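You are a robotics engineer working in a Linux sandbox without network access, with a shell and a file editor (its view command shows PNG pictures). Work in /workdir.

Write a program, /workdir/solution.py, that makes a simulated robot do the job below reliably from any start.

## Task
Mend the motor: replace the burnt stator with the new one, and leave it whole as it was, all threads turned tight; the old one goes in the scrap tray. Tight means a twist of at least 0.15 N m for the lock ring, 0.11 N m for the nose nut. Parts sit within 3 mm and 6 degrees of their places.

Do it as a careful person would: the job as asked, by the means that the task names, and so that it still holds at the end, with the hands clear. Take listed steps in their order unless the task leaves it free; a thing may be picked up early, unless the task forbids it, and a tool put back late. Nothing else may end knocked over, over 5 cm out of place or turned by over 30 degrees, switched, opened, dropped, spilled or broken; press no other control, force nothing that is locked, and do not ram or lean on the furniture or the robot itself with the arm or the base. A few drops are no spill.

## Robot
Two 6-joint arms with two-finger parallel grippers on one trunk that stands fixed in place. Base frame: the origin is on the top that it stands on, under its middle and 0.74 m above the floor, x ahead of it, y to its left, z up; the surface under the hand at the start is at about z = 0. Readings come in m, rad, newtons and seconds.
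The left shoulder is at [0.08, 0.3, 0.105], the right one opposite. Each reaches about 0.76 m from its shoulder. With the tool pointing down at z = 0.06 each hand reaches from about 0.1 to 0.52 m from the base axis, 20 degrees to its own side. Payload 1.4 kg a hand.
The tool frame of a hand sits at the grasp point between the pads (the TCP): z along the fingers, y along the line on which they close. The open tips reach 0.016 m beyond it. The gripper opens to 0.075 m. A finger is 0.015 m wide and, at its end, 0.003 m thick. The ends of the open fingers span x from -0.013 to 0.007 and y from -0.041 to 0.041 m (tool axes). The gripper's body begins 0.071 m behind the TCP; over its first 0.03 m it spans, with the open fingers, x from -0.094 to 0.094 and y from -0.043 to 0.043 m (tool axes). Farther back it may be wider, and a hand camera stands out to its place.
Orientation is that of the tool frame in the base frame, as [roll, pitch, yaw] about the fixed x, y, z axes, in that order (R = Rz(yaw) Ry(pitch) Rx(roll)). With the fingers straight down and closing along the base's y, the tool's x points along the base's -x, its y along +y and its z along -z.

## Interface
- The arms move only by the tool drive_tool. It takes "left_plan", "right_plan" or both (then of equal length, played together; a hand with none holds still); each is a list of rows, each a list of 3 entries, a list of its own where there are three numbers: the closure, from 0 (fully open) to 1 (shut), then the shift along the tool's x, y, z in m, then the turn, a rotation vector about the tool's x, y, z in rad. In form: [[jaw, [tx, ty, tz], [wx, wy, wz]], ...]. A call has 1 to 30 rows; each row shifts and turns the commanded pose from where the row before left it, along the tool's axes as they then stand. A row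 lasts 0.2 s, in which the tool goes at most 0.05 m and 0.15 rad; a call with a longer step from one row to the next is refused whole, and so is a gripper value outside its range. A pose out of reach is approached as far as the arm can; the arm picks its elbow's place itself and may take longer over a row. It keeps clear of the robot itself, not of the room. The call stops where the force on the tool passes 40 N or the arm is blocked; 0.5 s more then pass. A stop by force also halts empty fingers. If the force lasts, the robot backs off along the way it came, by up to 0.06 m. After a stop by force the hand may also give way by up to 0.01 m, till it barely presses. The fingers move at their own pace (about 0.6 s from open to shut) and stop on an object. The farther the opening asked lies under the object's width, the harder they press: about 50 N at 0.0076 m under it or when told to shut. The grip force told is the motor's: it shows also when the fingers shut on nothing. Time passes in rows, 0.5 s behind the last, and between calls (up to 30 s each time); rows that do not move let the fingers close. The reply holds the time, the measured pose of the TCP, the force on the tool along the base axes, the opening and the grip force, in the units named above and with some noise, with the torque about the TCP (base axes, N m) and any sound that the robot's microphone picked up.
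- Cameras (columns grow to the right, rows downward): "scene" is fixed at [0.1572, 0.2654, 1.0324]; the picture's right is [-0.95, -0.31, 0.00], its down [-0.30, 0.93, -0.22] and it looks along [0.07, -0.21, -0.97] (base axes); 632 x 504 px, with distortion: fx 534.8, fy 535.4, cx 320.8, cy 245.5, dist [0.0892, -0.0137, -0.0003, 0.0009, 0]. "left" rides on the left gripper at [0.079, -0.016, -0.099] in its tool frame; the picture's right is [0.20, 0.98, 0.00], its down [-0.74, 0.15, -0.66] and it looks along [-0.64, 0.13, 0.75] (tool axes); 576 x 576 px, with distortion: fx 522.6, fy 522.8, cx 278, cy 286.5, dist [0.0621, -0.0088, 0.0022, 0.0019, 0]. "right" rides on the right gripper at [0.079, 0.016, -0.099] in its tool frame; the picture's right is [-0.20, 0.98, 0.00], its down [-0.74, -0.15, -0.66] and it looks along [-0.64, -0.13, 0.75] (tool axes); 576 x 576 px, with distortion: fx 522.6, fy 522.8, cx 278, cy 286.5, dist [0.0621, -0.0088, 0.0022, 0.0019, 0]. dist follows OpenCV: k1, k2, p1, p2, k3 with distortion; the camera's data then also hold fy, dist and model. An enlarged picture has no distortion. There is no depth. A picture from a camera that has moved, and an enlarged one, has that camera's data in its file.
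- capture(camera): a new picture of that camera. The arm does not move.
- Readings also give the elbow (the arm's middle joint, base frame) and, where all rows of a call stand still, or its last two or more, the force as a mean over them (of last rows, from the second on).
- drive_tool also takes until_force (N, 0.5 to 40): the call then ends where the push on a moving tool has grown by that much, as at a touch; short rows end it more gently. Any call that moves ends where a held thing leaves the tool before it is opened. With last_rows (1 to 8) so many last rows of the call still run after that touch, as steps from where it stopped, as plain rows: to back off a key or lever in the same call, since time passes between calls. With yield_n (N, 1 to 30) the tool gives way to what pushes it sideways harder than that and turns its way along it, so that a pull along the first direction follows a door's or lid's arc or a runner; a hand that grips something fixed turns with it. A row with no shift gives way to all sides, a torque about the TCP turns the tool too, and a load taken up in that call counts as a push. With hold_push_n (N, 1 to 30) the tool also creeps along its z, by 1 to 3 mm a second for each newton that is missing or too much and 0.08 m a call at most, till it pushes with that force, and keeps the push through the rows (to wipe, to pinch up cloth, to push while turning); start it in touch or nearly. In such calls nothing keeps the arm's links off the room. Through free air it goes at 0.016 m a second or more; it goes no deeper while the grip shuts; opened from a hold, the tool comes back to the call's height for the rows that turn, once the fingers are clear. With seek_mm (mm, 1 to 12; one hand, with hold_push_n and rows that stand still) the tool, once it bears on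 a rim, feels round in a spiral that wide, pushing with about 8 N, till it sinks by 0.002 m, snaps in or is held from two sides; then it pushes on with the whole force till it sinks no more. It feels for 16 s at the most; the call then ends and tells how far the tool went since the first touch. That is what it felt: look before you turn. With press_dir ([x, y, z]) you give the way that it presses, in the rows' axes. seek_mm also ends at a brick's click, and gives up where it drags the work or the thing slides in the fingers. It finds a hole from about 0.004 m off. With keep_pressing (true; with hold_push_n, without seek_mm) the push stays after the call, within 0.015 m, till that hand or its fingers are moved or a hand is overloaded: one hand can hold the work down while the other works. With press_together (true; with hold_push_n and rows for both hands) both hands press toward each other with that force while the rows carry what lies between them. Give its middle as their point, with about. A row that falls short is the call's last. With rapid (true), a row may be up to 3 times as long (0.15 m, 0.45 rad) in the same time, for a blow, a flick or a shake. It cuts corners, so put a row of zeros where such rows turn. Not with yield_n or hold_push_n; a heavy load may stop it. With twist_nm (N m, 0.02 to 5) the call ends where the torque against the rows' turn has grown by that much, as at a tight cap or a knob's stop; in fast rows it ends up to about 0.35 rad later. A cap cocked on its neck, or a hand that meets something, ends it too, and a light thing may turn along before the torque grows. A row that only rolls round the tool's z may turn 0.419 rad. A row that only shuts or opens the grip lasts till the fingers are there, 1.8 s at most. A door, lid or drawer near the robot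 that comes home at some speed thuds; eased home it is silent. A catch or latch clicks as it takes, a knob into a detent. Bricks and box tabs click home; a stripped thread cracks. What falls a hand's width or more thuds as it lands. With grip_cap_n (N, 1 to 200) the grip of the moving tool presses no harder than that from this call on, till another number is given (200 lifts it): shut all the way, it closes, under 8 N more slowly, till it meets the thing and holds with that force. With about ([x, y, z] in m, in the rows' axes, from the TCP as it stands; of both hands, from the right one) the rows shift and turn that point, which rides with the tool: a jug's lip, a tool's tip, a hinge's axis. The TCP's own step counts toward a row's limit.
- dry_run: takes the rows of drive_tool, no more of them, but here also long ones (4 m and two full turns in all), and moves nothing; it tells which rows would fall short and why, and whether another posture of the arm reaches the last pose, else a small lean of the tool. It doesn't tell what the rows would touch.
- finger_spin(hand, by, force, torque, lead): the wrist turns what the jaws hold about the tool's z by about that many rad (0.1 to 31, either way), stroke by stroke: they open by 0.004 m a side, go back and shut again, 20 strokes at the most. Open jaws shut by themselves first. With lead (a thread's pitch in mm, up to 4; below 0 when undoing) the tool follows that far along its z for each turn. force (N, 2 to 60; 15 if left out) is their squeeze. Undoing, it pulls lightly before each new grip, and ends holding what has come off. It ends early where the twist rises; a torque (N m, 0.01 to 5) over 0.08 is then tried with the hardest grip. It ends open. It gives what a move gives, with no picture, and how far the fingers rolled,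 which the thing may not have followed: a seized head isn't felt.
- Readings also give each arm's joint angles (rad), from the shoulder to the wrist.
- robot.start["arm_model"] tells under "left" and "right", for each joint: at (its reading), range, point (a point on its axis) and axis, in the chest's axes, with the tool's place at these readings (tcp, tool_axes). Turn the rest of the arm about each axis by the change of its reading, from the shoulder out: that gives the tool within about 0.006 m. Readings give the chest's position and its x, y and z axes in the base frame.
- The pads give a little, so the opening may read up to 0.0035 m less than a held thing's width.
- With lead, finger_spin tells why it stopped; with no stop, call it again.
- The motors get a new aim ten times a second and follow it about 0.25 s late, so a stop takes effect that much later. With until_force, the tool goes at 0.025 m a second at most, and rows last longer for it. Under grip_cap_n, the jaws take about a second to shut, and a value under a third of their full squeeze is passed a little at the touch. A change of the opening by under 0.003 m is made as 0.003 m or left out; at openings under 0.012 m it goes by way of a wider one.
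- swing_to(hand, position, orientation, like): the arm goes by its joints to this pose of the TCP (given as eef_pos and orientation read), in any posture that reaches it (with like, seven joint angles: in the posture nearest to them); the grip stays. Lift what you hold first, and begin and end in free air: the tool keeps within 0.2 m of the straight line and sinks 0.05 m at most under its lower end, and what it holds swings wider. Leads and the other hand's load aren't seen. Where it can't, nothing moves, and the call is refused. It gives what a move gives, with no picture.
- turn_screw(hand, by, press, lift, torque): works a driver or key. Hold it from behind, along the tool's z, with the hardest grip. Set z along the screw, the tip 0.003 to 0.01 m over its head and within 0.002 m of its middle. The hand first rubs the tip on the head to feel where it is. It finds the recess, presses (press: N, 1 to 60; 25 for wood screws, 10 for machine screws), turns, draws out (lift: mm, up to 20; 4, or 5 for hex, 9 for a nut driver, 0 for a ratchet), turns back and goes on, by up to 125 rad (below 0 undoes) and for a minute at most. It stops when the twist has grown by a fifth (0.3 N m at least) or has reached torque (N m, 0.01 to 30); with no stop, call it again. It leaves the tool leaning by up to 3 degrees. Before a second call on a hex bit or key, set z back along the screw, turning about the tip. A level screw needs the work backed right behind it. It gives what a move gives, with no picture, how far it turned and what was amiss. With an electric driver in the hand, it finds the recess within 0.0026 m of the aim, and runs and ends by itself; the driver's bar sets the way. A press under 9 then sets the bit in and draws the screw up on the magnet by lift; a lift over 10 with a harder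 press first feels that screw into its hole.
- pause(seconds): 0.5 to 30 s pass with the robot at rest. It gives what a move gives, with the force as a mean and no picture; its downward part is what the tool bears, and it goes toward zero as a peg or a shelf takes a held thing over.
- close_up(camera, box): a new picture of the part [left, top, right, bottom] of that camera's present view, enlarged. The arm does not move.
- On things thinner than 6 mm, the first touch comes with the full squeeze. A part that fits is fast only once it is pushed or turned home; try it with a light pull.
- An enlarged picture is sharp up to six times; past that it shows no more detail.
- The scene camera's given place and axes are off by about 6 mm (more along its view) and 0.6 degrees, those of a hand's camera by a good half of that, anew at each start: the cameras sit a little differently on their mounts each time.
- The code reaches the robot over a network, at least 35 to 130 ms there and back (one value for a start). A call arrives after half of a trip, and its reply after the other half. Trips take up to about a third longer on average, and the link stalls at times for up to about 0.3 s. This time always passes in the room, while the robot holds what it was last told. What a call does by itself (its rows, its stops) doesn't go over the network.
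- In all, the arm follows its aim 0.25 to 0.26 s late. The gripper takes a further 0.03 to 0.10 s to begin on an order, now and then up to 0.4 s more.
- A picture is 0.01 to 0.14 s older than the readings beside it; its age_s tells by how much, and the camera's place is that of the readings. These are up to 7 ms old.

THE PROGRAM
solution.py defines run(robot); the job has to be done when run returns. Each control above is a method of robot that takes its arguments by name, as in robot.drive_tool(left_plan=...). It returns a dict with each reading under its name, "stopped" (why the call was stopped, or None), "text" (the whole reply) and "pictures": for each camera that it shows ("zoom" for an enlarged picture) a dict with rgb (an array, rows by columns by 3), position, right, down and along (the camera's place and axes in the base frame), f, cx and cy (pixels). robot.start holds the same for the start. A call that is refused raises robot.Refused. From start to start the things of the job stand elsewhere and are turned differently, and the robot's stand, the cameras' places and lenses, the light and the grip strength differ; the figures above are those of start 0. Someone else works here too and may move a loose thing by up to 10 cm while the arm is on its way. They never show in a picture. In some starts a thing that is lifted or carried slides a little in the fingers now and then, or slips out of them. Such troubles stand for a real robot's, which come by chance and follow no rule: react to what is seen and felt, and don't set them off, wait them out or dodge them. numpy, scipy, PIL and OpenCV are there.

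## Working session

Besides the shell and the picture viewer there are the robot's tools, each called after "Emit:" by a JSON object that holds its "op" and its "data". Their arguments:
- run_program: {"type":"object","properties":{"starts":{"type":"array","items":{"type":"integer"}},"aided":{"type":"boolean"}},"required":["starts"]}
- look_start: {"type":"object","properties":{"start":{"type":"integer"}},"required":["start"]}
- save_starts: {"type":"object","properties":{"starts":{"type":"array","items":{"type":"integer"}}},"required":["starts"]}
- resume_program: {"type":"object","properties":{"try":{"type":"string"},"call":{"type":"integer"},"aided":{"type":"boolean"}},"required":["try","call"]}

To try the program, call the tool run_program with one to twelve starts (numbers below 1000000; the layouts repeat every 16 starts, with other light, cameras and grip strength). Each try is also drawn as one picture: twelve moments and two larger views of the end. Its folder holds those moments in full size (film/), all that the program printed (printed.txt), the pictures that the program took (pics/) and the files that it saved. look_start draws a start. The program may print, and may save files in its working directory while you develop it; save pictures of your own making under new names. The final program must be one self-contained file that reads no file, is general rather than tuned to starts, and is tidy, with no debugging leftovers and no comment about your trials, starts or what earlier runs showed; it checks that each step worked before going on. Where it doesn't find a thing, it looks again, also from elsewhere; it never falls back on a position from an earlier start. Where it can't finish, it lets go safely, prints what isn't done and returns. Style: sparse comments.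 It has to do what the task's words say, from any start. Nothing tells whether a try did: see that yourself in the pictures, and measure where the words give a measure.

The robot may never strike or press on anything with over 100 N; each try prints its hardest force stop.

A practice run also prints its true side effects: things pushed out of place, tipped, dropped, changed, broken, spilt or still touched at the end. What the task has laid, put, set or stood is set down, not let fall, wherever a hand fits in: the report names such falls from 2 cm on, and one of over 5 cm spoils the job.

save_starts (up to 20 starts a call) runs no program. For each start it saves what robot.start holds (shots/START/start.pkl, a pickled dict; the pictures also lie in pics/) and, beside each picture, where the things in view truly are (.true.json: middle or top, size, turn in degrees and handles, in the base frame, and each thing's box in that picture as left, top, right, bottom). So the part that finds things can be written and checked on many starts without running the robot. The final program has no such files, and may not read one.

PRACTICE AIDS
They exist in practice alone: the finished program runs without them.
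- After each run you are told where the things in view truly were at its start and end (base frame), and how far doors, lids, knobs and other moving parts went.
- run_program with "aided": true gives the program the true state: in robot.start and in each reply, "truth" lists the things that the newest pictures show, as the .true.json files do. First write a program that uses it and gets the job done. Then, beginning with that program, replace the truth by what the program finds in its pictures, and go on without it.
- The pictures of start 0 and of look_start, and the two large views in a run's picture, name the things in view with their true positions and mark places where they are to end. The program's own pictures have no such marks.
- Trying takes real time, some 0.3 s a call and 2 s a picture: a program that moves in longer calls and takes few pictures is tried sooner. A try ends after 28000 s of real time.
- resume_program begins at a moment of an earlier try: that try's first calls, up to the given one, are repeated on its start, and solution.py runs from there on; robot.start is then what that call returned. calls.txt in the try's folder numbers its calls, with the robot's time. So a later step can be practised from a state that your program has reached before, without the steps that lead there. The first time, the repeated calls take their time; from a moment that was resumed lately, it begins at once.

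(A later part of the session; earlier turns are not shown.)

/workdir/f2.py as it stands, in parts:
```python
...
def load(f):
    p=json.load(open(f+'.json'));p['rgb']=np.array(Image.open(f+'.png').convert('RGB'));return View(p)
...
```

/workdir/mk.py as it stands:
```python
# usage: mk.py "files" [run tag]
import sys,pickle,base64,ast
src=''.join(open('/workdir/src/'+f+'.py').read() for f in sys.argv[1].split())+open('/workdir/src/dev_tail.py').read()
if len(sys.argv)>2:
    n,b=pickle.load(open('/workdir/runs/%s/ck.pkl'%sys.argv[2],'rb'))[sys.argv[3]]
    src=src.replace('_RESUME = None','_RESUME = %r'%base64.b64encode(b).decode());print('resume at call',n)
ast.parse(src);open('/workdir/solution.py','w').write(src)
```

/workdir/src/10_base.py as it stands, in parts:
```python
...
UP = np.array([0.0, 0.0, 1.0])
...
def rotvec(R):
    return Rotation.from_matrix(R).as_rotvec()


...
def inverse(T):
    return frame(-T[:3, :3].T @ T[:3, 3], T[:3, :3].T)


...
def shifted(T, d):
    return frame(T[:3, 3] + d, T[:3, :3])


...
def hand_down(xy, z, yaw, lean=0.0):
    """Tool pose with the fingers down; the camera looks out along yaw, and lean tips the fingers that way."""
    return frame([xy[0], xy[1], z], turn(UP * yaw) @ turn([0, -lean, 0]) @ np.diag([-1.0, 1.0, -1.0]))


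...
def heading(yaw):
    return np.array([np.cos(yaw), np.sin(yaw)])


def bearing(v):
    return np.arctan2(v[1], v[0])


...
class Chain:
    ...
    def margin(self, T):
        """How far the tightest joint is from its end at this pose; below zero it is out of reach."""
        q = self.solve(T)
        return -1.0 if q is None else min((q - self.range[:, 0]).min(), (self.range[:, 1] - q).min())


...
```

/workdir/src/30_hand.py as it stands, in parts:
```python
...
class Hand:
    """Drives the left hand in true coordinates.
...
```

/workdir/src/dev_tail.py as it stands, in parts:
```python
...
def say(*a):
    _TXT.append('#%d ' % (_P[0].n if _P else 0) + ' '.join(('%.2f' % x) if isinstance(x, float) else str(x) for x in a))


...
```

```bash
cd /workdir; for d in runs/014_*; do echo $d; grep -v "plate\|seat" $d/say.txt | cut -c1-120 | sed 's/  */ /g'; done
```

```text
runs/014_start0
#9 [ 0.95 -0.72 1.3 1.9 0.83 0.26 0.16 0.03 -0.03]
#16 picked t 20.70 rel [-0.97 1.08 9.88] tilt 0 yaw -162 w 40.30 49.70 16
#18 lifted t 22.00 rel [-2.11 0.85 9.56] tilt 0 yaw -162 w 40.30 50.30 18
#20 carried t 27.00 rel [-2.34 6.22 8.47] tilt 1 yaw -161 w 40.30 49.70 20
#22 carried t 30.80 rel [-2.16 5.84 8.23] tilt 1 yaw -161 w 40.30 50.00 22
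#24 carried t 34.60 rel [-1.89 5.64 9.12] tilt 1 yaw -161 w 40.30 49.80 24
#26 carried t 38.40 rel [-2.37 4.4 9.41] tilt 1 yaw -161 w 40.30 50.30 26
#28 carried t 42.20 rel [-1.75 5.32 8.71] tilt 1 yaw -161 w 40.30 49.40 28
#30 carried t 46.00 rel [-2.49 4.83 12.11] tilt 2 yaw -164 w 39.90 48.30 30
#32 carried t 49.70 rel [-2.7 5.2 11.36] tilt 2 yaw -164 w 39.90 48.80 32
#34 carried t 53.50 rel [-2.62 4.93 11.67] tilt 2 yaw -164 w 39.90 48.00 34
#38 put t 57.20 rel [-5.67 1.87 49.97] tilt 0 yaw -165 w 70.00 0.10 38
#45 picked t 63.30 rel [-1.69 4.9 11.28] tilt 0 yaw -166 w 40.60 7.80 45
#47 lifted t 64.50 rel [-1.71 5.42 11.28] tilt 0 yaw -165 w 40.60 6.70 47
#49 carried t 68.20 rel [-1.65 4.69 10.76] tilt 0 yaw -165 w 40.60 7.20 49
#51 carried t 72.00 rel [-0.98 5.56 11.14] tilt 0 yaw -165 w 40.60 7.60 51
#53 carried t 75.80 rel [-1.56 4.54 11.15] tilt 0 yaw -165 w 40.60 7.50 53
#55 carried t 79.60 rel [-1.03 4.53 11.37] tilt 0 yaw -165 w 40.60 7.80 55
#57 carried t 83.40 rel [-1.55 4.89 10.73] tilt 0 yaw -165 w 40.60 7.60 57
#59 carried t 87.20 rel [-0.77 5.59 10.56] tilt 0 yaw -165 w 40.60 6.90 59
#61 carried t 91.00 rel [-1.33 4.36 10.83] tilt 0 yaw -165 w 40.60 7.70 61
#63 carried t 94.70 rel [-1.08 5.03 10.3 ] tilt 0 yaw -165 w 40.60 8.40 63
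#67 put t 98.10 rel [-2.38 4.67 49.3 ] tilt 0 yaw -165 w 69.60 0.10 67
#67 real 130 calls 67
runs/014_start1
#9 [-0.44 -0.92 -0.12 0.25 0.16 -1.93 -0.11 0. 0.01]
#17 picked t 19.90 rel [ 0.2 -1.48 10.65] tilt 0 yaw -170 w 40.50 52.10 17
#19 lifted t 20.90 rel [-0.72 -1.23 10.87] tilt 0 yaw -170 w 40.50 52.00 19
#21 carried t 26.00 rel [-4.61 1.94 9.76] tilt 1 yaw -167 w 40.00 49.80 21
#23 carried t 29.50 rel [-3.17 0.98 8.81] tilt 1 yaw -166 w 40.00 49.40 23
#25 carried t 32.90 rel [-3.32 1.23 9.09] tilt 1 yaw -166 w 40.00 50.10 25
#27 carried t 36.40 rel [-4.02 1.27 9.71] tilt 1 yaw -166 w 40.00 49.80 27
#29 carried t 39.90 rel [-3.37 0.64 11.17] tilt 2 yaw -165 w 40.00 49.40 29
#31 carried t 43.30 rel [-4.23 0.63 11.49] tilt 2 yaw -165 w 40.00 49.60 31
#33 carried t 46.80 rel [-3.42 0.92 11.69] tilt 2 yaw -165 w 40.00 49.20 33
#35 carried t 50.30 rel [-4.52 1.16 11.41] tilt 2 yaw -165 w 40.00 49.70 35
#39 put t 53.30 rel [-8.83 -1.26 51.2 ] tilt 0 yaw -165 w 69.90 0.10 39
#47 picked t 59.50 rel [-4.2 -0.21 9.78] tilt 0 yaw -165 w 40.50 8.00 47
#49 lifted t 60.60 rel [-4.46 0.1 9.78] tilt 0 yaw -165 w 40.50 8.00 49
#51 carried t 64.10 rel [-3.86 0.56 9.42] tilt 1 yaw -165 w 40.50 7.50 51
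#53 carried t 67.60 rel [-4.23 0.45 13.47] tilt 3 yaw -164 w 40.50 7.50 53
#55 carried t 71.10 rel [-3.93 1.6 13.69] tilt 3 yaw -164 w 40.50 7.80 55
#57 carried t 74.50 rel [-3.79 0.04 13.42] tilt 3 yaw -164 w 40.50 7.00 57
#59 carried t 78.00 rel [-4.18 0.72 13.34] tilt 3 yaw -164 w 40.50 7.20 59
#61 carried t 81.70 rel [-4.01 0.55 12.91] tilt 3 yaw -164 w 40.50 7.50 61
#63 carried t 85.10 rel [-4.36 0.81 12.88] tilt 3 yaw -164 w 40.50 7.60 63
#65 carried t 88.60 rel [-3.46 1.29 12.79] tilt 3 yaw -164 w 40.50 7.30 65
#69 put t 92.00 rel [-5.78 -1.11 48.79] tilt 0 yaw -165 w 70.60 0.00 69
#69 real 129 calls 69
runs/014_start13
#9 [ 0.24 -1.1 0.37 0.54 1.05 2.06 -0.01 -0.02 -0. ]
#11 drive_tool {} | None | ["left hand out of reach, approached as far as the arm can: row 15 (row 15: the arm would
#13 drive_tool {} | None | ["left hand out of reach, approached as far as the arm can: row 1 (row 1: the arm would m
#14 drive_tool {} | None | ["left hand out of reach, approached as far as the arm can: row 1 (row 1: the arm would m
#16 picked t 18.40 rel [ 1.19 -0.57 67.75] tilt 0 yaw 139 w 0.00 37.00 16
#17 drive_tool {} | None | ["left hand out of reach, approached as far as the arm can: row 1 (row 1: the arm would m
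#18 lifted t 19.30 rel [ 1.1 -0.53 67.75] tilt 0 yaw 139 w 0.00 37.30 18
#20 carried t 23.50 rel [132.09 -65.95 52.8 ] tilt 0 yaw 109 w 0.00 37.10 20
#22 carried t 27.10 rel [133.62 -64.88 52.67] tilt 0 yaw 109 w 0.00 36.90 22
#24 carried t 30.70 rel [134.16 -65.92 52.5 ] tilt 0 yaw 109 w 0.00 37.20 24
#26 carried t 34.40 rel [132.94 -66.75 51.83] tilt 0 yaw 109 w 0.00 37.20 26
#28 carried t 38.00 rel [133.74 -66.55 53.25] tilt 0 yaw 109 w 0.00 36.90 28
#30 carried t 41.70 rel [133.67 -66.84 53.3 ] tilt 0 yaw 109 w 0.00 37.00 30
#32 carried t 45.30 rel [133.99 -66.98 53.57] tilt 0 yaw 109 w 0.00 37.70 32
#34 carried t 48.90 rel [132.21 -67.2 53.35] tilt 0 yaw 109 w 0.00 36.80 34
#38 put t 52.00 rel [139.05 -78.68 51.08] tilt 0 yaw 104 w 69.80 0.00 38
#40 drive_tool {} | None | ["left hand out of reach, approached as far as the arm can: row 12 (row 12: the arm would
#42 drive_tool {} | None | ["left hand out of reach, approached as far as the arm can: row 1 (row 1: the arm would m
#43 drive_tool {} | None | ["left hand out of reach, approached as far as the arm can: row 1 (row 1: the arm would m
#45 picked t 58.40 rel [ 0.9 1.54 68.4 ] tilt 0 yaw 140 w 38.60 0.10 45
#46 drive_tool {} | None | ["left hand out of reach, approached as far as the arm can: row 1 (row 1: the arm would m
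#47 lifted t 59.20 rel [ 0.78 1.5 68.4 ] tilt 0 yaw 140 w 38.60 0.00 47
#49 carried t 63.50 rel [133.25 -69.79 52.47] tilt 0 yaw 109 w 38.60 0.10 49
#52 lost t 65.80 rel [ 96.5 -88.38 120.75] tilt 0 yaw 98 w 69.80 0.10 52
#54 drive_tool {} | None | ["left hand out of reach, approached as far as the arm can: row 10 (row 10: the arm would
#56 drive_tool {} | None | ["left hand out of reach, approached as far as the arm can: row 1 (row 1: the arm would m
#57 drive_tool {} | None | ["left hand out of reach, approached as far as the arm can: row 1 (row 1: the arm would m
#59 picked t 72.20 rel [-1.67 0.35 69.48] tilt 0 yaw 139 w 38.60 0.10 59
#60 drive_tool {} | None | ["left hand out of reach, approached as far as the arm can: row 1 (row 1: the arm would m
#61 lifted t 73.00 rel [-1.76 0.4 69.48] tilt 0 yaw 139 w 38.60 0.00 61
#63 carried t 77.20 rel [133.08 -66.31 51.91] tilt 0 yaw 109 w 38.60 0.10 63
#66 lost t 79.60 rel [100.57 -88.5 120.63] tilt 0 yaw 98 w 69.80 0.00 66
#68 drive_tool {} | None | ["left hand out of reach, approached as far as the arm can: row 10 (row 10: the arm would
#70 drive_tool {} | None | ["left hand out of reach, approached as far as the arm can: row 1 (row 1: the arm would m
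#71 drive_tool {} | None | ["left hand out of reach, approached as far as the arm can: row 1 (row 1: the arm would m
#73 picked t 85.50 rel [ 1.33 -1.55 69.93] tilt 0 yaw 139 w 38.60 0.00 73
#74 drive_tool {} | None | ["left hand out of reach, approached as far as the arm can: row 1 (row 1: the arm would m
#75 lifted t 86.30 rel [ 1.26 -1.55 69.93] tilt 0 yaw 139 w 38.60 0.00 75
#77 carried t 90.50 rel [133.69 -68.43 51.11] tilt 0 yaw 109 w 38.60 0.00 77
#80 lost t 92.90 rel [100.33 -88.99 120.73] tilt 0 yaw 98 w 69.80 0.00 80
#82 drive_tool {} | None | ["left hand out of reach, approached as far as the arm can: row 11 (row 11: the arm would
#84 drive_tool {} | None | ["left hand out of reach, approached as far as the arm can: row 1 (row 1: the arm would m
#85 drive_tool {} | None | ["left hand out of reach, approached as far as the arm can: row 1 (row 1: the arm would m
#87 picked t 99.00 rel [ 0.77 1.25 69.02] tilt 0 yaw 139 w 38.60 0.00 87
#88 drive_tool {} | None | ["left hand out of reach, approached as far as the arm can: row 1 (row 1: the arm would m
#89 lifted t 99.80 rel [ 0.73 1.18 69.02] tilt 0 yaw 139 w 38.60 0.10 89
#91 carried t 104.10 rel [131.51 -68.18 52.06] tilt 0 yaw 109 w 38.60 0.10 91
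#94 lost t 106.40 rel [ 99.76 -88.09 122.22] tilt 0 yaw 98 w 69.80 0.00 94
#96 drive_tool {} | None | ["left hand out of reach, approached as far as the arm can: row 10 (row 10: the arm would
#98 drive_tool {} | None | ["left hand out of reach, approached as far as the arm can: row 1 (row 1: the arm would m
#99 drive_tool {} | None | ["left hand out of reach, approached as far as the arm can: row 1 (row 1: the arm would m
#101 picked t 112.80 rel [ 0.92 -0.12 67.93] tilt 0 yaw 139 w 38.60 0.00 101
#102 drive_tool {} | None | ["left hand out of reach, approached as far as the arm can: row 1 (row 1: the arm would 
#103 lifted t 113.60 rel [ 0.92 -0.12 67.93] tilt 0 yaw 139 w 38.60 0.00 103
#105 carried t 117.80 rel [133.75 -68.01 52.81] tilt 0 yaw 109 w 38.60 0.00 105
#108 lost t 120.20 rel [ 98.75 -89.2 122.11] tilt 0 yaw 98 w 69.80 0.10 108
#110 drive_tool {} | None | ["left hand out of reach, approached as far as the arm can: row 10 (row 10: the arm woul
#112 drive_tool {} | None | ["left hand out of reach, approached as far as the arm can: row 1 (row 1: the arm would 
#113 drive_tool {} | None | ["left hand out of reach, approached as far as the arm can: row 1 (row 1: the arm would 
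#115 picked t 126.10 rel [ 0.15 -0.5 67.75] tilt 0 yaw 139 w 38.60 0.00 115
#116 drive_tool {} | None | ["left hand out of reach, approached as far as the arm can: row 1 (row 1: the arm would 
#117 lifted t 126.90 rel [ 0.06 -0.46 67.74] tilt 0 yaw 139 w 38.60 0.10 117
#119 carried t 131.10 rel [133.83 -68.04 52.99] tilt 0 yaw 109 w 38.60 0.10 119
#122 lost t 133.90 rel [ 99.3 -88.58 123.2 ] tilt 0 yaw 98 w 69.80 0.10 122
#124 drive_tool {} | None | ["left hand out of reach, approached as far as the arm can: row 10 (row 10: the arm woul
#126 drive_tool {} | None | ["left hand out of reach, approached as far as the arm can: row 1 (row 1: the arm would 
#127 drive_tool {} | None | ["left hand out of reach, approached as far as the arm can: row 1 (row 1: the arm would 
#129 picked t 139.80 rel [ 0.61 -2.05 70.21] tilt 0 yaw 139 w 38.60 0.00 129
#130 drive_tool {} | None | ["left hand out of reach, approached as far as the arm can: row 1 (row 1: the arm would 
#131 lifted t 140.70 rel [ 0.52 -2.01 70.21] tilt 0 yaw 139 w 38.60 0.00 131
#133 carried t 144.90 rel [133.79 -66.73 52.86] tilt 0 yaw 109 w 38.60 0.10 133
#136 lost t 147.20 rel [ 98.88 -88.48 120.42] tilt 0 yaw 98 w 69.80 0.10 136
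#138 drive_tool {} | None | ["left hand out of reach, approached as far as the arm can: row 10 (row 10: the arm woul
#140 drive_tool {} | None | ["left hand out of reach, approached as far as the arm can: row 1 (row 1: the arm would 
#141 drive_tool {} | None | ["left hand out of reach, approached as far as the arm can: row 1 (row 1: the arm would 
#143 picked t 153.20 rel [ 0.55 0.92 66.64] tilt 0 yaw 139 w 38.60 0.20 143
#144 drive_tool {} | None | ["left hand out of reach, approached as far as the arm can: row 1 (row 1: the arm would 
#145 lifted t 154.00 rel [ 0.59 1.11 66.63] tilt 0 yaw 139 w 38.60 0.10 145
#147 carried t 158.20 rel [132.51 -66.82 52.31] tilt 0 yaw 109 w 38.60 0.10 147
#150 lost t 161.00 rel [100.3 -88.22 121.63] tilt 0 yaw 98 w 69.80 0.10 150
#152 drive_tool {} | None | ["left hand out of reach, approached as far as the arm can: row 10 (row 10: the arm woul
#154 drive_tool {} | None | ["left hand out of reach, approached as far as the arm can: row 1 (row 1: the arm would 
#155 drive_tool {} | None | ["left hand out of reach, approached as far as the arm can: row 1 (row 1: the arm would 
#157 picked t 166.90 rel [ 0.33 0.14 68.3 ] tilt 0 yaw 139 w 38.60 0.10 157
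#158 drive_tool {} | None | ["left hand out of reach, approached as far as the arm can: row 1 (row 1: the arm would 
#159 lifted t 167.80 rel [ 0.33 0.12 68.3 ] tilt 0 yaw 139 w 38.60 0.20 159
#160 drive_tool {} | None | ["left hand out of reach, approached as far as the arm can: row 1 (row 1: the arm would 
#163 put t 171.30 rel [139.07 -78.86 54.19] tilt 0 yaw 104 w 69.80 0.00 163
#163 real 178 calls 163
runs/014_start16
#9 [ 0.27 -1.03 1.85 1.73 0.92 -0.34 -0.08 0.1 0. ]
#16 picked t 19.50 rel [ 0.19 2.28 11.34] tilt 0 yaw -162 w 40.30 49.80 16
#18 lifted t 20.50 rel [ 0.14 1.82 10.99] tilt 0 yaw -162 w 40.30 50.20 18
#20 carried t 25.30 rel [-4.39 6.45 10.3 ] tilt 1 yaw -162 w 40.30 49.90 20
#22 carried t 28.90 rel [-4.05 5.25 10.97] tilt 1 yaw -162 w 40.30 50.40 22
#24 carried t 32.80 rel [-3.59 4.95 10.21] tilt 1 yaw -162 w 40.30 49.40 24
#26 carried t 36.40 rel [-4.13 5.01 10.77] tilt 1 yaw -162 w 40.30 50.50 26
#28 carried t 40.00 rel [-3.95 5.01 10.54] tilt 1 yaw -162 w 40.30 49.70 28
#30 carried t 43.60 rel [-4.6 5.46 10.46] tilt 1 yaw -162 w 40.30 49.60 30
#32 carried t 47.20 rel [-3.5 6.25 10.63] tilt 1 yaw -161 w 40.30 49.90 32
#34 carried t 50.90 rel [-3.6 5.64 10.41] tilt 1 yaw -162 w 40.30 49.90 34
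#38 put t 53.80 rel [-5.46 2.11 51.59] tilt 0 yaw -162 w 70.30 0.20 38
#45 picked t 59.70 rel [-5.67 5.67 10.34] tilt 0 yaw -163 w 40.80 7.90 45
#47 lifted t 60.80 rel [-4.67 5.36 10.03] tilt 0 yaw -163 w 40.80 7.70 47
#49 carried t 64.50 rel [-4.34 6.04 9.88] tilt 0 yaw -163 w 40.80 7.50 49
#51 carried t 68.20 rel [-4.33 6.76 9.75] tilt 0 yaw -163 w 40.80 7.40 51
#53 carried t 71.80 rel [-4.29 5.49 9.42] tilt 0 yaw -162 w 40.80 7.30 53
#55 carried t 75.40 rel [-5.14 6.12 9.73] tilt 0 yaw -163 w 40.80 7.40 55
#57 carried t 79.00 rel [-4.5 6.33 9.96] tilt 0 yaw -163 w 40.80 7.80 57
#59 carried t 82.70 rel [-4.01 5.9 10.1 ] tilt 0 yaw -163 w 40.80 7.60 59
#61 carried t 86.30 rel [-4.69 6.83 9.96] tilt 0 yaw -162 w 40.80 7.70 61
#63 carried t 89.90 rel [-4.19 6.32 10.27] tilt 1 yaw -166 w 40.60 6.60 63
#67 put t 92.80 rel [-8.6 4.78 51.43] tilt 0 yaw -166 w 69.60 0.00 67
#67 real 119 calls 67
runs/014_start2
#9 [ 0.38 -0.35 -0.9 -1.01 1.15 -1.84 0.18 -0.05 0.03]
#13 drive_tool {} | None | ["left hand out of reach, approached as far as the arm can: row 1 (row 1: the arm would m
#14 drive_tool {} | None | ["left hand out of reach, approached as far as the arm can: row 1 (row 1: the arm would m
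#16 picked t 18.50 rel [-0.1 0.43 49.75] tilt 0 yaw 42 w 0.00 39.30 16
#17 drive_tool {} | None | ["left hand out of reach, approached as far as the arm can: row 1 (row 1: the arm would m
#18 lifted t 19.40 rel [-0.2 0.43 49.75] tilt 0 yaw 42 w 0.00 38.80 18
#20 carried t 23.20 rel [118. -60.07 52.73] tilt 0 yaw 18 w 0.00 39.60 20
#22 carried t 26.60 rel [118.26 -59.5 52.62] tilt 0 yaw 18 w 0.00 39.00 22
#24 carried t 30.10 rel [117.65 -58.94 52.05] tilt 0 yaw 18 w 0.00 39.20 24
#26 carried t 33.40 rel [117.37 -59.54 52.61] tilt 0 yaw 18 w 0.00 40.20 26
#28 carried t 36.80 rel [117.18 -58.97 51.71] tilt 0 yaw 18 w 0.00 39.90 28
#30 carried t 40.20 rel [116.65 -58.64 51.6 ] tilt 0 yaw 18 w 0.00 39.40 30
#32 carried t 43.50 rel [116.23 -59.83 52.39] tilt 0 yaw 18 w 0.00 39.20 32
#34 carried t 46.90 rel [118.1 -56.91 52.69] tilt 0 yaw 18 w 0.00 38.90 34
#38 put t 50.30 rel [123.16 -70.04 51.61] tilt 0 yaw 13 w 69.50 0.10 38
#42 drive_tool {} | None | ["left hand out of reach, approached as far as the arm can: row 1 (row 1: the arm would m
#43 drive_tool {} | None | ["left hand out of reach, approached as far as the arm can: row 1 (row 1: the arm would m
< truncated lines 185-273 >
... as far as the arm can: row 5 (row 5: the arm would m
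#55 drive_tool {} | None | ["left hand out of reach, approached as far as the arm can: row 1 (row 1: the arm would m
#56 drive_tool {} | None | ["left hand out of reach, approached as far as the arm can: row 1 (row 1: the arm would m
#58 picked t 50.10 rel [-1.33 -2.07 81.58] tilt 0 yaw -109 w 0.00 38.60 58
#59 drive_tool {} | None | ["left hand out of reach, approached as far as the arm can: row 1 (row 1: the arm would m
#60 lifted t 51.10 rel [-1.16 -1.95 81.48] tilt 0 yaw -109 w 0.00 38.30 60
#61 drive_tool {} | None | ["left hand out of reach, approached as far as the arm can: row 1 (row 1: the arm would m
#62 carried t 52.20 rel [-0.66 -3.2 81.1 ] tilt 0 yaw -110 w 0.00 38.40 62
#63 drive_tool {} | None | ["left hand out of reach, approached as far as the arm can: row 1 (row 1: the arm would m
#65 lost t 54.60 rel [-1.33 -6.6 81.38] tilt 0 yaw -111 w 70.00 0.10 65
#67 drive_tool {} | None | ["left hand out of reach, approached as far as the arm can: row 5 (row 5: the arm would m
#69 drive_tool {} | None | ["left hand out of reach, approached as far as the arm can: row 1 (row 1: the arm would m
#70 drive_tool {} | None | ["left hand out of reach, approached as far as the arm can: row 1 (row 1: the arm would m
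#72 picked t 60.30 rel [-0.46 -1.71 79.59] tilt 0 yaw -109 w 0.00 42.60 72
#73 drive_tool {} | None | ["left hand out of reach, approached as far as the arm can: row 1 (row 1: the arm would m
#74 lifted t 61.30 rel [-0.46 -1.71 79.59] tilt 0 yaw -109 w 0.00 43.20 74
#75 drive_tool {} | None | ["left hand out of reach, approached as far as the arm can: row 1 (row 1: the arm would m
#76 carried t 62.30 rel [-0.46 -1.71 79.49] tilt 0 yaw -109 w 0.00 43.20 76
#77 drive_tool {} | None | ["left hand out of reach, approached as far as the arm can: row 1 (row 1: the arm would m
#79 lost t 64.50 rel [-1.02 -1.67 79.08] tilt 0 yaw -109 w 70.40 0.10 79
#81 drive_tool {} | None | ["left hand out of reach, approached as far as the arm can: row 5 (row 5: the arm would m
#83 drive_tool {} | None | ["left hand out of reach, approached as far as the arm can: row 1 (row 1: the arm would m
#84 drive_tool {} | None | ["left hand out of reach, approached as far as the arm can: row 1 (row 1: the arm would m
#86 picked t 70.30 rel [-0.11 -0.35 78.07] tilt 0 yaw -109 w 0.00 43.00 86
#87 drive_tool {} | None | ["left hand out of reach, approached as far as the arm can: row 1 (row 1: the arm would m
#88 lifted t 71.30 rel [-0.18 -0.25 78.07] tilt 0 yaw -109 w 0.00 42.80 88
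#89 drive_tool {} | None | ["left hand out of reach, approached as far as the arm can: row 1 (row 1: the arm would m
#90 carried t 72.30 rel [ 0.33 -1.93 77.99] tilt 0 yaw -110 w 0.00 43.10 90
#91 drive_tool {} | None | ["left hand out of reach, approached as far as the arm can: row 1 (row 1: the arm would m
#93 lost t 74.60 rel [ 0.33 -1.94 77.98] tilt 0 yaw -109 w 70.40 0.00 93
#95 drive_tool {} | None | ["left hand out of reach, approached as far as the arm can: row 5 (row 5: the arm would m
#97 drive_tool {} | None | ["left hand out of reach, approached as far as the arm can: row 1 (row 1: the arm would m
#98 drive_tool {} | None | ["left hand out of reach, approached as far as the arm can: row 1 (row 1: the arm would m
#100 picked t 80.40 rel [-0.56 -0.72 79.19] tilt 0 yaw -109 w 0.00 43.20 100
#101 drive_tool {} | None | ["left hand out of reach, approached as far as the arm can: row 1 (row 1: the arm would 
#102 lifted t 81.30 rel [-0.56 -0.72 79.19] tilt 0 yaw -109 w 0.00 42.80 102
#103 drive_tool {} | None | ["left hand out of reach, approached as far as the arm can: row 1 (row 1: the arm would 
#104 carried t 82.30 rel [-0.56 -0.72 79.19] tilt 0 yaw -109 w 0.00 43.20 104
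#105 drive_tool {} | None | ["left hand out of reach, approached as far as the arm can: row 1 (row 1: the arm would 
#107 lost t 84.50 rel [-0.57 -1.34 78.99] tilt 0 yaw -109 w 70.40 0.10 107
#109 drive_tool {} | None | ["left hand out of reach, approached as far as the arm can: row 5 (row 5: the arm would 
#111 drive_tool {} | None | ["left hand out of reach, approached as far as the arm can: row 1 (row 1: the arm would 
#112 drive_tool {} | None | ["left hand out of reach, approached as far as the arm can: row 1 (row 1: the arm would 
#114 picked t 90.20 rel [ 0.77 0.55 78.19] tilt 0 yaw -109 w 0.00 43.00 114
#115 drive_tool {} | None | ["left hand out of reach, approached as far as the arm can: row 1 (row 1: the arm would 
#116 lifted t 91.20 rel [ 0.77 0.55 78.09] tilt 0 yaw -109 w 0.00 42.90 116
#117 drive_tool {} | None | ["left hand out of reach, approached as far as the arm can: row 1 (row 1: the arm would 
#118 carried t 92.20 rel [ 0.88 0.19 77.7 ] tilt 0 yaw -109 w 0.00 43.00 118
#119 drive_tool {} | None | ["left hand out of reach, approached as far as the arm can: row 1 (row 1: the arm would 
#121 lost t 94.40 rel [ 0.57 -1.05 77.6 ] tilt 0 yaw -110 w 70.00 0.00 121
#123 drive_tool {} | None | ["left hand out of reach, approached as far as the arm can: row 5 (row 5: the arm would 
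#125 drive_tool {} | None | ["left hand out of reach, approached as far as the arm can: row 1 (row 1: the arm would 
#126 drive_tool {} | None | ["left hand out of reach, approached as far as the arm can: row 1 (row 1: the arm would 
#128 picked t 100.40 rel [ 0.13 -1.6 79.4 ] tilt 0 yaw -109 w 0.00 36.40 128
#129 drive_tool {} | None | ["left hand out of reach, approached as far as the arm can: row 1 (row 1: the arm would 
#130 lifted t 101.40 rel [ 0.13 -1.6 79.4 ] tilt 0 yaw -109 w 0.00 36.40 130
#131 drive_tool {} | None | ["left hand out of reach, approached as far as the arm can: row 1 (row 1: the arm would 
#133 drive_tool {} | None | ["left hand out of reach, approached as far as the arm can: row 1 (row 1: the arm would 
#134 put t 104.50 rel [ 0.14 -1.69 79.41] tilt 0 yaw -109 w 70.40 0.10 134
#136 drive_tool {} | None | ["left hand out of reach, approached as far as the arm can: row 5 (row 5: the arm would 
#138 drive_tool {} | None | ["left hand out of reach, approached as far as the arm can: row 1 (row 1: the arm would 
#139 drive_tool {} | None | ["left hand out of reach, approached as far as the arm can: row 1 (row 1: the arm would 
#141 picked t 110.10 rel [ 0.74 -0.28 80.3 ] tilt 0 yaw -109 w 39.20 0.10 141
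#142 drive_tool {} | None | ["left hand out of reach, approached as far as the arm can: row 1 (row 1: the arm would 
#143 lifted t 111.00 rel [ 0.68 -0.2 80.3 ] tilt 0 yaw -109 w 39.20 0.10 143
#144 drive_tool {} | None | ["left hand out of reach, approached as far as the arm can: row 1 (row 1: the arm would 
#145 carried t 112.00 rel [ 0.56 -0.59 80.2 ] tilt 0 yaw -109 w 39.20 0.00 145
#146 drive_tool {} | None | ["left hand out of reach, approached as far as the arm can: row 1 (row 1: the arm would 
#148 lost t 114.00 rel [ 0.56 -1.7 80.11] tilt 0 yaw -109 w 70.40 0.10 148
#150 drive_tool {} | None | ["left hand out of reach, approached as far as the arm can: row 5 (row 5: the arm would 
#152 drive_tool {} | None | ["left hand out of reach, approached as far as the arm can: row 1 (row 1: the arm would 
#153 drive_tool {} | None | ["left hand out of reach, approached as far as the arm can: row 1 (row 1: the arm would 
#155 picked t 119.60 rel [-1.15 -1.35 79.55] tilt 0 yaw -109 w 39.20 0.00 155
#156 drive_tool {} | None | ["left hand out of reach, approached as far as the arm can: row 1 (row 1: the arm would 
#157 lifted t 120.60 rel [-1.15 -1.35 79.55] tilt 0 yaw -109 w 39.20 0.10 157
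#158 drive_tool {} | None | ["left hand out of reach, approached as far as the arm can: row 1 (row 1: the arm would 
#159 carried t 121.60 rel [-1.13 -1.94 79.04] tilt 0 yaw -109 w 39.20 0.00 159
#160 drive_tool {} | None | ["left hand out of reach, approached as far as the arm can: row 1 (row 1: the arm would 
#162 lost t 123.60 rel [-1.21 -2.01 78.95] tilt 0 yaw -109 w 70.40 0.00 162
#164 drive_tool {} | None | ["left hand out of reach, approached as far as the arm can: row 5 (row 5: the arm would 
#166 drive_tool {} | None | ["left hand out of reach, approached as far as the arm can: row 1 (row 1: the arm would 
#167 drive_tool {} | None | ["left hand out of reach, approached as far as the arm can: row 1 (row 1: the arm would 
#169 picked t 129.20 rel [ 1.35 -0.3 78.3 ] tilt 0 yaw -109 w 39.20 0.00 169
#170 drive_tool {} | None | ["left hand out of reach, approached as far as the arm can: row 1 (row 1: the arm would 
#171 lifted t 130.20 rel [ 1.27 -0.37 78.3 ] tilt 0 yaw -109 w 39.20 0.10 171
#172 drive_tool {} | None | ["left hand out of reach, approached as far as the arm can: row 1 (row 1: the arm would 
#173 carried t 131.20 rel [ 1.22 -0.89 77.5 ] tilt 0 yaw -110 w 39.20 0.00 173
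#174 drive_tool {} | None | ["left hand out of reach, approached as far as the arm can: row 1 (row 1: the arm would 
#176 lost t 133.20 rel [ 1.23 -1.81 77.39] tilt 0 yaw -110 w 70.40 0.00 176
#178 drive_tool {} | None | ["left hand out of reach, approached as far as the arm can: row 5 (row 5: the arm would 
#180 drive_tool {} | None | ["left hand out of reach, approached as far as the arm can: row 1 (row 1: the arm would 
#181 drive_tool {} | None | ["left hand out of reach, approached as far as the arm can: row 1 (row 1: the arm would 
#183 picked t 138.80 rel [-1.55 -0.96 80.55] tilt 0 yaw -109 w 39.20 0.00 183
#184 drive_tool {} | None | ["left hand out of reach, approached as far as the arm can: row 1 (row 1: the arm would 
#185 lifted t 139.80 rel [-1.55 -0.96 80.55] tilt 0 yaw -109 w 39.20 0.00 185
#186 drive_tool {} | None | ["left hand out of reach, approached as far as the arm can: row 1 (row 1: the arm would 
#187 carried t 140.80 rel [-0.72 -3.78 80.38] tilt 0 yaw -110 w 39.20 0.10 187
#188 drive_tool {} | None | ["left hand out of reach, approached as far as the arm can: row 1 (row 1: the arm would 
#190 lost t 142.90 rel [-0.67 -4.16 80.38] tilt 0 yaw -110 w 70.40 0.10 190
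#192 drive_tool {} | None | ["left hand out of reach, approached as far as the arm can: row 5 (row 5: the arm would 
#194 drive_tool {} | None | ["left hand out of reach, approached as far as the arm can: row 1 (row 1: the arm would 
#195 drive_tool {} | None | ["left hand out of reach, approached as far as the arm can: row 1 (row 1: the arm would 
#197 picked t 148.40 rel [ 0.44 -0.58 78.48] tilt 0 yaw -109 w 39.20 0.00 197
#198 drive_tool {} | None | ["left hand out of reach, approached as far as the arm can: row 1 (row 1: the arm would 
#199 lifted t 149.40 rel [ 0.43 -0.6 78.48] tilt 0 yaw -109 w 39.20 0.10 199
#200 drive_tool {} | None | ["left hand out of reach, approached as far as the arm can: row 1 (row 1: the arm would 
#201 carried t 150.40 rel [ 0.4 -1.82 78.28] tilt 0 yaw -109 w 39.20 0.10 201
#202 drive_tool {} | None | ["left hand out of reach, approached as far as the arm can: row 1 (row 1: the arm would 
#204 lost t 152.40 rel [ 0.32 -3.39 78.37] tilt 0 yaw -110 w 70.40 0.00 204
#206 drive_tool {} | None | ["left hand out of reach, approached as far as the arm can: row 5 (row 5: the arm would 
#208 drive_tool {} | None | ["left hand out of reach, approached as far as the arm can: row 1 (row 1: the arm would 
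#209 drive_tool {} | None | ["left hand out of reach, approached as far as the arm can: row 1 (row 1: the arm would 
#211 picked t 157.90 rel [-1.15 1.86 79.37] tilt 0 yaw -109 w 39.20 0.10 211
#212 drive_tool {} | None | ["left hand out of reach, approached as far as the arm can: row 1 (row 1: the arm would 
#213 lifted t 158.90 rel [-1.15 1.86 79.37] tilt 0 yaw -109 w 39.20 0.20 213
#214 drive_tool {} | None | ["left hand out of reach, approached as far as the arm can: row 1 (row 1: the arm would 
#215 carried t 159.90 rel [-1.2 1.61 79.37] tilt 0 yaw -109 w 39.20 0.00 215
#216 drive_tool {} | None | ["left hand out of reach, approached as far as the arm can: row 1 (row 1: the arm would 
#218 lost t 161.90 rel [-1.07 1.36 79.28] tilt 0 yaw -109 w 70.40 0.10 218
#220 drive_tool {} | None | ["left hand out of reach, approached as far as the arm can: row 5 (row 5: the arm would 
#222 drive_tool {} | None | ["left hand out of reach, approached as far as the arm can: row 1 (row 1: the arm would 
#223 drive_tool {} | None | ["left hand out of reach, approached as far as the arm can: row 1 (row 1: the arm would 
#225 picked t 167.60 rel [ 2.19 0.18 77.3 ] tilt 0 yaw -109 w 39.20 0.00 225
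#226 drive_tool {} | None | ["left hand out of reach, approached as far as the arm can: row 1 (row 1: the arm would 
#227 lifted t 168.70 rel [ 2.13 0.16 77.3 ] tilt 0 yaw -109 w 39.20 0.10 227
#228 drive_tool {} | None | ["left hand out of reach, approached as far as the arm can: row 1 (row 1: the arm would 
#229 carried t 169.70 rel [ 1.77 -1.48 77.5 ] tilt 0 yaw -110 w 39.20 0.00 229
#230 drive_tool {} | None | ["left hand out of reach, approached as far as the arm can: row 1 (row 1: the arm would 
#232 lost t 171.70 rel [ 1.28 -7.78 77.58] tilt 0 yaw -112 w 70.40 0.10 232
#234 drive_tool {} | None | ["left hand out of reach, approached as far as the arm can: row 5 (row 5: the arm would 
#236 drive_tool {} | None | ["left hand out of reach, approached as far as the arm can: row 1 (row 1: the arm would 
#237 drive_tool {} | None | ["left hand out of reach, approached as far as the arm can: row 1 (row 1: the arm would 
#239 picked t 177.20 rel [-0.68 -0.44 79.16] tilt 0 yaw -109 w 39.20 0.10 239
#240 drive_tool {} | None | ["left hand out of reach, approached as far as the arm can: row 1 (row 1: the arm would 
#241 lifted t 178.20 rel [-0.76 -0.5 79.16] tilt 0 yaw -109 w 39.20 0.10 241
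#242 drive_tool {} | None | ["left hand out of reach, approached as far as the arm can: row 1 (row 1: the arm would 
#243 carried t 179.10 rel [-0.67 -1.59 79.46] tilt 0 yaw -109 w 39.20 0.00 243
#244 drive_tool {} | None | ["left hand out of reach, approached as far as the arm can: row 1 (row 1: the arm would 
#246 lost t 181.20 rel [-0.85 -4.85 79.46] tilt 0 yaw -111 w 70.40 0.00 246
#248 drive_tool {} | None | ["left hand out of reach, approached as far as the arm can: row 5 (row 5: the arm would 
#250 drive_tool {} | None | ["left hand out of reach, approached as far as the arm can: row 1 (row 1: the arm would 
#251 drive_tool {} | None | ["left hand out of reach, approached as far as the arm can: row 1 (row 1: the arm would 
#253 picked t 186.80 rel [-0.61 -0.53 80.67] tilt 0 yaw -109 w 39.20 0.00 253
#254 drive_tool {} | None | ["left hand out of reach, approached as far as the arm can: row 1 (row 1: the arm would 
#255 lifted t 187.80 rel [-0.61 -0.53 80.67] tilt 0 yaw -109 w 39.20 0.00 255
#256 drive_tool {} | None | ["left hand out of reach, approached as far as the arm can: row 1 (row 1: the arm would 
#258 drive_tool {} | None | ["left hand out of reach, approached as far as the arm can: row 1 (row 1: the arm would 
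#259 put t 190.70 rel [-0.87 -1.73 80.27] tilt 0 yaw -109 w 70.40 0.00 259
#259 real 233 calls 259
```

```bash
cd /workdir && grep -m2 "out of reach" runs/014_start13/say.txt | cut -c1-500; cat > src/exp6.py <<'EOF'


def run(robot):
    h = Hand(robot)
    def rows(*poses):
        out = []
        for a, b in zip((h.aim,) + poses, poses):
            l = inverse(a) @ b
            out.append([0.2, l[:3, 3].tolist(), rotvec(l[:3, :3]).tolist()])
        return out
    first = [True]
    def ok(p, roll, lean, z=0.018):
        az = bearing(p - h.chain.base)
        T = hand_down(p, z, az + roll, lean)
        if h.chain.margin(T) < 0.01: return '-'
        via = h.chain.base + 0.28 * heading(az)
        r = robot._r.dry_run(left_plan=rows(hand_down(via, 0.12, az), hand_down(via, 0.12, az + roll), hand_down(via, 0.1, az + roll, lean), shifted(T, UP * 0.05), T))
        bad = 'row' in r['text']
        if first[0] or (bad and len(first) < 4):
            say(list(r.keys()), r['text'][:600]); first[0] = False; first.append(1)
        return 'x' if bad else 'O'
    for name, p in (('L3', (0.136, 0.209)), ('L13', (0.182, 0.245)), ('r10', (0.15, 0.255)), ('r16', (0.2, 0.222)), ('L14', (0.071, 0.055)), ('L5', (0.122, 0.021))):
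        for lean in (-0.45, -0.22, 0, 0.22, 0.45):
            say(name, 'lean %5.2f' % lean, ''.join(ok(np.array(p), roll, lean) for roll in np.arange(-2, 2.01, 0.4)))
EOF
python3 mk.py "10_base 20_plate 30_hand exp6"; python3 - <<'EOF'
import json,glob,numpy as np
for s in range(16):
    t=json.load(open(glob.glob('/workdir/shots/%d/pics/*scene.true.json'%s)[0]))
    t=t if isinstance(t,list) else t.get('things',t)
    d={x['name']:x for x in t if 'centre' in x}
    L=d['leaflet'];n=np.array([np.cos(np.radians(L['yaw']-90)),np.sin(np.radians(L['yaw']-90))]);u=np.array([-n[1],n[0]])
    f=lambda k:(np.round([(np.array(d[k]['centre'][:2])-L['centre'][:2])@n-0.0965,(np.array(d[k]['centre'][:2])-L['centre'][:2])@u],2) if k in d else None)
    print(s,L['centre'][:2],L['yaw'],'motor',f('long propeller'),'stator',f('new stator'),'tray',f('scrap tray'),d.get('scrap tray',{}).get('centre'),d.get('scrap tray',{}).get('yaw'))
EOF
```

```text
#11     drive_tool {} | None | ["left hand out of reach, approached as far as the arm can: row 15 (row 15: the arm would meet the robot's body; short by 0.013 m and 0.0 rad)"]
#13     drive_tool {} | None | ["left hand out of reach, approached as far as the arm can: row 1 (row 1: the arm would meet the robot's body; short by 0.019 m and 0.0 rad)"]
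0 [0.558, -0.138] -121.0 motor [ 0.23 -0.08] stator [ 0.38 -0.08] tray [0.26 0.17] [0.168, -0.098, 0.013] -47.0
1 [0.638, -0.055] -121.0 motor [ 0.23 -0.07] stator [0.38 0.08] tray [0.2  0.11] [0.326, -0.001, 0.013] -147.0
2 [0.608, -0.011] -128.0 motor [ 0.23 -0.02] stator [0.39 0.04] tray [0.18 0.17] [0.291, 0.025, 0.013] 115.0
3 [0.579, -0.016] -139.0 motor [0.21 0.12] stator [0.36 0.19] tray [0.12 0.26] [0.244, -0.026, 0.013] -126.0
4 [0.602, -0.117] -135.0 motor [ 0.3  -0.01] stator [ 0.17 -0.06] tray [0.27 0.17] [0.226, 0.024, 0.013] -69.0
5 [0.611, 0.046] -148.0 motor [0.17 0.13] stator [0.14 0.43] tray [0.04 0.33] [0.255, -0.014, 0.013] -135.0
6 [0.568, 0.04] -120.0 motor [0.24 0.04] stator [0.17 0.14] tray [0.31 0.17] [0.13, 0.092, 0.013] 126.0
7 [0.557, -0.281] -175.0 motor [0.28 0.07] stator [0.15 0.1 ] tray [0.22 0.31] [0.22, 0.01, 0.013] -180.0
8 [0.579, -0.121] -137.0 motor [0.24 0.04] stator [0.27 0.19] tray [0.15 0.26] [0.219, -0.12, 0.013] -135.0
9 [0.464, -0.159] -123.0 motor [ 0.21 -0.15] stator [ 0.12 -0.21] tray [0.18 0.09] [0.184, -0.085, 0.013] -135.0
10 [0.528, -0.07] -147.0 motor [0.2  0.09] stator [0.07 0.12] tray [0.08 0.3 ] [0.184, -0.085, 0.013] -135.0
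11 [0.586, 0.026] -123.0 motor [0.16 0.08] stator [0.22 0.27] tray [0.13 0.32] [0.219, -0.12, 0.013] -135.0
12 [0.598, -0.192] -134.0 motor [ 0.3  -0.07] stator [ 0.17 -0.05] tray [0.27 0.15] [0.235, -0.044, 0.013] -59.0
13 [0.529, -0.014] -126.0 motor [ 0.23 -0.04] stator [ 0.34 -0.01] tray [0.18 0.2 ] [0.184, -0.014, 0.013] -135.0
14 [0.603, 0.03] -148.0 motor [0.17 0.16] stator [0.21 0.44] tray [0.04 0.37] [0.219, -0.049, 0.013] -135.0
15 [0.678, -0.096] -130.0 motor [0.3  0.08] stator [0.37 0.02] tray [0.25 0.27] [0.243, -0.078, 0.013] -147.0
```

Emit:
{"op": "run_program", "data": {"starts": [14], "aided": true}}

```text
start 14: the program ran to its end; ended at 30 s after 318 calls; force stops 0; side effects: none; picture: runs/015_start14/film.png
truly, at the start (base frame, m): new stator middle [0.071, 0.055, 0.007], turned 179.0 degrees; rotor bell middle [0.325, 0.17, 0.041], turned -135.0 degrees; long propeller middle [0.325, 0.17, 0.065], turned -135.0 degrees; propeller washer middle [0.325, 0.17, 0.074], turned -135.0 degrees; nose nut middle [0.325, 0.17, 0.091], turned -135.0 degrees; scrap tray top [0.219, -0.049, 0.004], turned -135.0 degrees; scrap tray middle [0.219, -0.049, 0.013], turned -135.0 degrees; leaflet middle [0.603, 0.03, 0.133], turned -148.0 degrees
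truly, at the end (base frame, m): new stator middle [0.071, 0.055, 0.007], turned 179.0 degrees; rotor bell middle [0.325, 0.17, 0.041], turned -135.0 degrees; long propeller middle [0.325, 0.17, 0.065], turned -135.0 degrees; propeller washer middle [0.325, 0.17, 0.074], turned -135.0 degrees; nose nut middle [0.325, 0.17, 0.091], turned -135.0 degrees; scrap tray top [0.219, -0.049, 0.004], turned -135.0 degrees; scrap tray middle [0.219, -0.049, 0.013], turned -135.0 degrees; leaflet middle [0.603, 0.03, 0.133], turned -148.0 degrees
```

```bash
cd /workdir && cut -c1-700 runs/015_start14/say.txt
```

```text
#0 ['stopped', 'text', 'left hand would fall short', 'truth', 'pictures'] left hand would fall short: row 4, 5 (row 4: the arm would meet the robot's body; short by 0.025 m and 0.0 rad; no clear posture reaches the last pose from here)
#0 ['stopped', 'text', 'left hand would fall short', 'truth', 'pictures'] left hand would fall short: row 5 (row 5: the arm would meet the robot's body; short by 0.049 m and 0.0 rad; no clear posture reaches the last pose from here)
#0 ['stopped', 'text', 'left hand would fall short', 'truth', 'pictures'] left hand would fall short: row 4, 5 (row 4: the arm would meet the robot's body; short by 0.008 m and 0.0 rad; no clear posture reaches the last pose from here)
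#0 L3 lean -0.45 xxxxxxxxxxx
#0 L3 lean -0.22 xxxxxxxxxxx
#0 L3 lean  0.00 xxxxxxxxxxx
#0 L3 lean  0.22 xxxxxxxxxxx
#0 L3 lean  0.45 -xxxxxxxxx-
#0 L13 lean -0.45 xxxxxxxxxxx
#0 L13 lean -0.22 xxxxxxxxxxx
#0 L13 lean  0.00 xxxxxxxxxxx
#0 L13 lean  0.22 xxxxxxxxxxx
#0 L13 lean  0.45 -xxxxxxxxx-
#0 r10 lean -0.45 xxxxxxxxxxx
#0 r10 lean -0.22 xxxxxxxxxxx
#0 r10 lean  0.00 xxxxxxxxxxx
#0 r10 lean  0.22 xxxxxxxxxxx
#0 r10 lean  0.45 -xxxxxxxxx-
#0 r16 lean -0.45 xxxxxxxxxxx
#0 r16 lean -0.22 xxxxxxxxxxx
#0 r16 lean  0.00 xxxxxxxxxxx
#0 r16 lean  0.22 xxxxxxxxxxx
#0 r16 lean  0.45 -xxxxxxxxx-
#0 L14 lean -0.45 xxxxxxxxxxx
#0 L14 lean -0.22 xxxxxxxxxxx
#0 L14 lean  0.00 xxxxxxxxxxx
#0 L14 lean  0.22 xxxxxxxxxxx
#0 L14 lean  0.45 -xxxxxxxxx-
#0 L5 lean -0.45 xxxxxxxxxxx
#0 L5 lean -0.22 xxxxxxxxxxx
#0 L5 lean  0.00 xxxxxxxxxxx
#0 L5 lean  0.22 xxxxxxxxxxx
#0 L5 lean  0.45 -xxxxxxxxx-
#0 real 71 calls 0
```

```bash
cd /workdir && sed -i "s/bad = 'row' in r\['text'\]/bad = 'left hand would fall short' in r/; s/if first\[0\] or (bad and len(first) < 4):/if not bad and len(first) < 2:/; s/for lean in (-0.45, -0.22, 0, 0.22, 0.45)/for lean in (-0.7, -0.45, -0.22, 0, 0.3)/" src/exp6.py && python3 mk.py "10_base 20_plate 30_hand exp6"
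```

```text
(no output)
```

Emit:
{"op": "run_program", "data": {"starts": [14], "aided": true}}

```text
start 14: the program ran to its end; ended at 30 s after 318 calls; force stops 0; side effects: none; picture: runs/016_start14/film.png
truly, at the start (base frame, m): new stator middle [0.071, 0.055, 0.007], turned 179.0 degrees; rotor bell middle [0.325, 0.17, 0.041], turned -135.0 degrees; long propeller middle [0.325, 0.17, 0.065], turned -135.0 degrees; propeller washer middle [0.325, 0.17, 0.074], turned -135.0 degrees; nose nut middle [0.325, 0.17, 0.091], turned -135.0 degrees; scrap tray top [0.219, -0.049, 0.004], turned -135.0 degrees; scrap tray middle [0.219, -0.049, 0.013], turned -135.0 degrees; leaflet middle [0.603, 0.03, 0.133], turned -148.0 degrees
truly, at the end (base frame, m): new stator middle [0.071, 0.055, 0.007], turned 179.0 degrees; rotor bell middle [0.325, 0.17, 0.041], turned -135.0 degrees; long propeller middle [0.325, 0.17, 0.065], turned -135.0 degrees; propeller washer middle [0.325, 0.17, 0.074], turned -135.0 degrees; nose nut middle [0.325, 0.17, 0.091], turned -135.0 degrees; scrap tray top [0.219, -0.049, 0.004], turned -135.0 degrees; scrap tray middle [0.219, -0.049, 0.013], turned -135.0 degrees; leaflet middle [0.603, 0.03, 0.133], turned -148.0 degrees
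```

```bash
cd /workdir && cut -c1-300 runs/016_start14/say.txt
```

```text
#0 ['stopped', 'text', 'every row is in reach', 'truth', 'pictures'] every row is in reach
#0 L3 lean -0.70 xxxxxxxxOxx
#0 L3 lean -0.45 xxxxxxxOOxx
#0 L3 lean -0.22 xxxxxxOOOxx
#0 L3 lean  0.00 xxxxxxxOxxx
#0 L3 lean  0.30 -xxxxxxxxx-
#0 L13 lean -0.70 xxOxxxxxOOx
#0 L13 lean -0.45 xxOOxxxOOOx
#0 L13 lean -0.22 xxOOxxOOOOx
#0 L13 lean  0.00 xOOOxxOOOOx
#0 L13 lean  0.30 -OxOxxxOxO-
#0 r10 lean -0.70 xxxxxxxxOxx
#0 r10 lean -0.45 xxxxxxxOxxx
#0 r10 lean -0.22 xxxxxxOOxxx
#0 r10 lean  0.00 xxxxxxxxxxx
#0 r10 lean  0.30 -xxxxxxxxx-
#0 r16 lean -0.70 xOOxxxxxOOO
#0 r16 lean -0.45 xOOOxxxOOOO
#0 r16 lean -0.22 xOOOOOOOOOO
#0 r16 lean  0.00 OOOOxxOOOOO
#0 r16 lean  0.30 -OOOxxOOOO-
#0 L14 lean -0.70 xxxxx-xxxxx
#0 L14 lean -0.45 xxxxxxxxxxx
#0 L14 lean -0.22 xxxxxxxxxxx
#0 L14 lean  0.00 xxxxxxxxxxx
#0 L14 lean  0.30 xxxxxxxxxxx
#0 L5 lean -0.70 xxxx---xOOO
#0 L5 lean -0.45 xxxxxxxOOOO
#0 L5 lean -0.22 xxxxOOOOOOO
#0 L5 lean  0.00 xxxxOOOOOOO
#0 L5 lean  0.30 OOOOOOOOxxO
#0 real 80 calls 0
```

```bash
cd /workdir && python3 - <<'EOF'
s=open('src/exp6.py').read()
s=s.replace("via = h.chain.base + 0.28 * heading(az)","via = np.array([0.19, 0.1])")
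s=s.replace("(('L3', (0.136, 0.209)), ('L13', (0.182, 0.245)), ('r10', (0.15, 0.255)), ('r16', (0.2, 0.222)), ('L14', (0.071, 0.055)), ('L5', (0.122, 0.021)))","(('L14', (0.071, 0.055)),)")
s=s.replace("for lean in (-0.7, -0.45, -0.22, 0, 0.3)","for lean in (-0.7, -0.45, -0.22, 0, 0.2, 0.4, 0.6, 0.75)").replace("np.arange(-2, 2.01, 0.4)","np.arange(-2, 2.01, 0.2)")
s=s.replace("return 'x' if bad else 'O'","return ('o' if 'another' in r['text'] else r['text'].split('row ')[1][0]) if bad else 'O'")
open('src/exp6.py','w').write(s)
EOF
python3 mk.py "10_base 20_plate 30_hand exp6"
```

```text
(no output)
```

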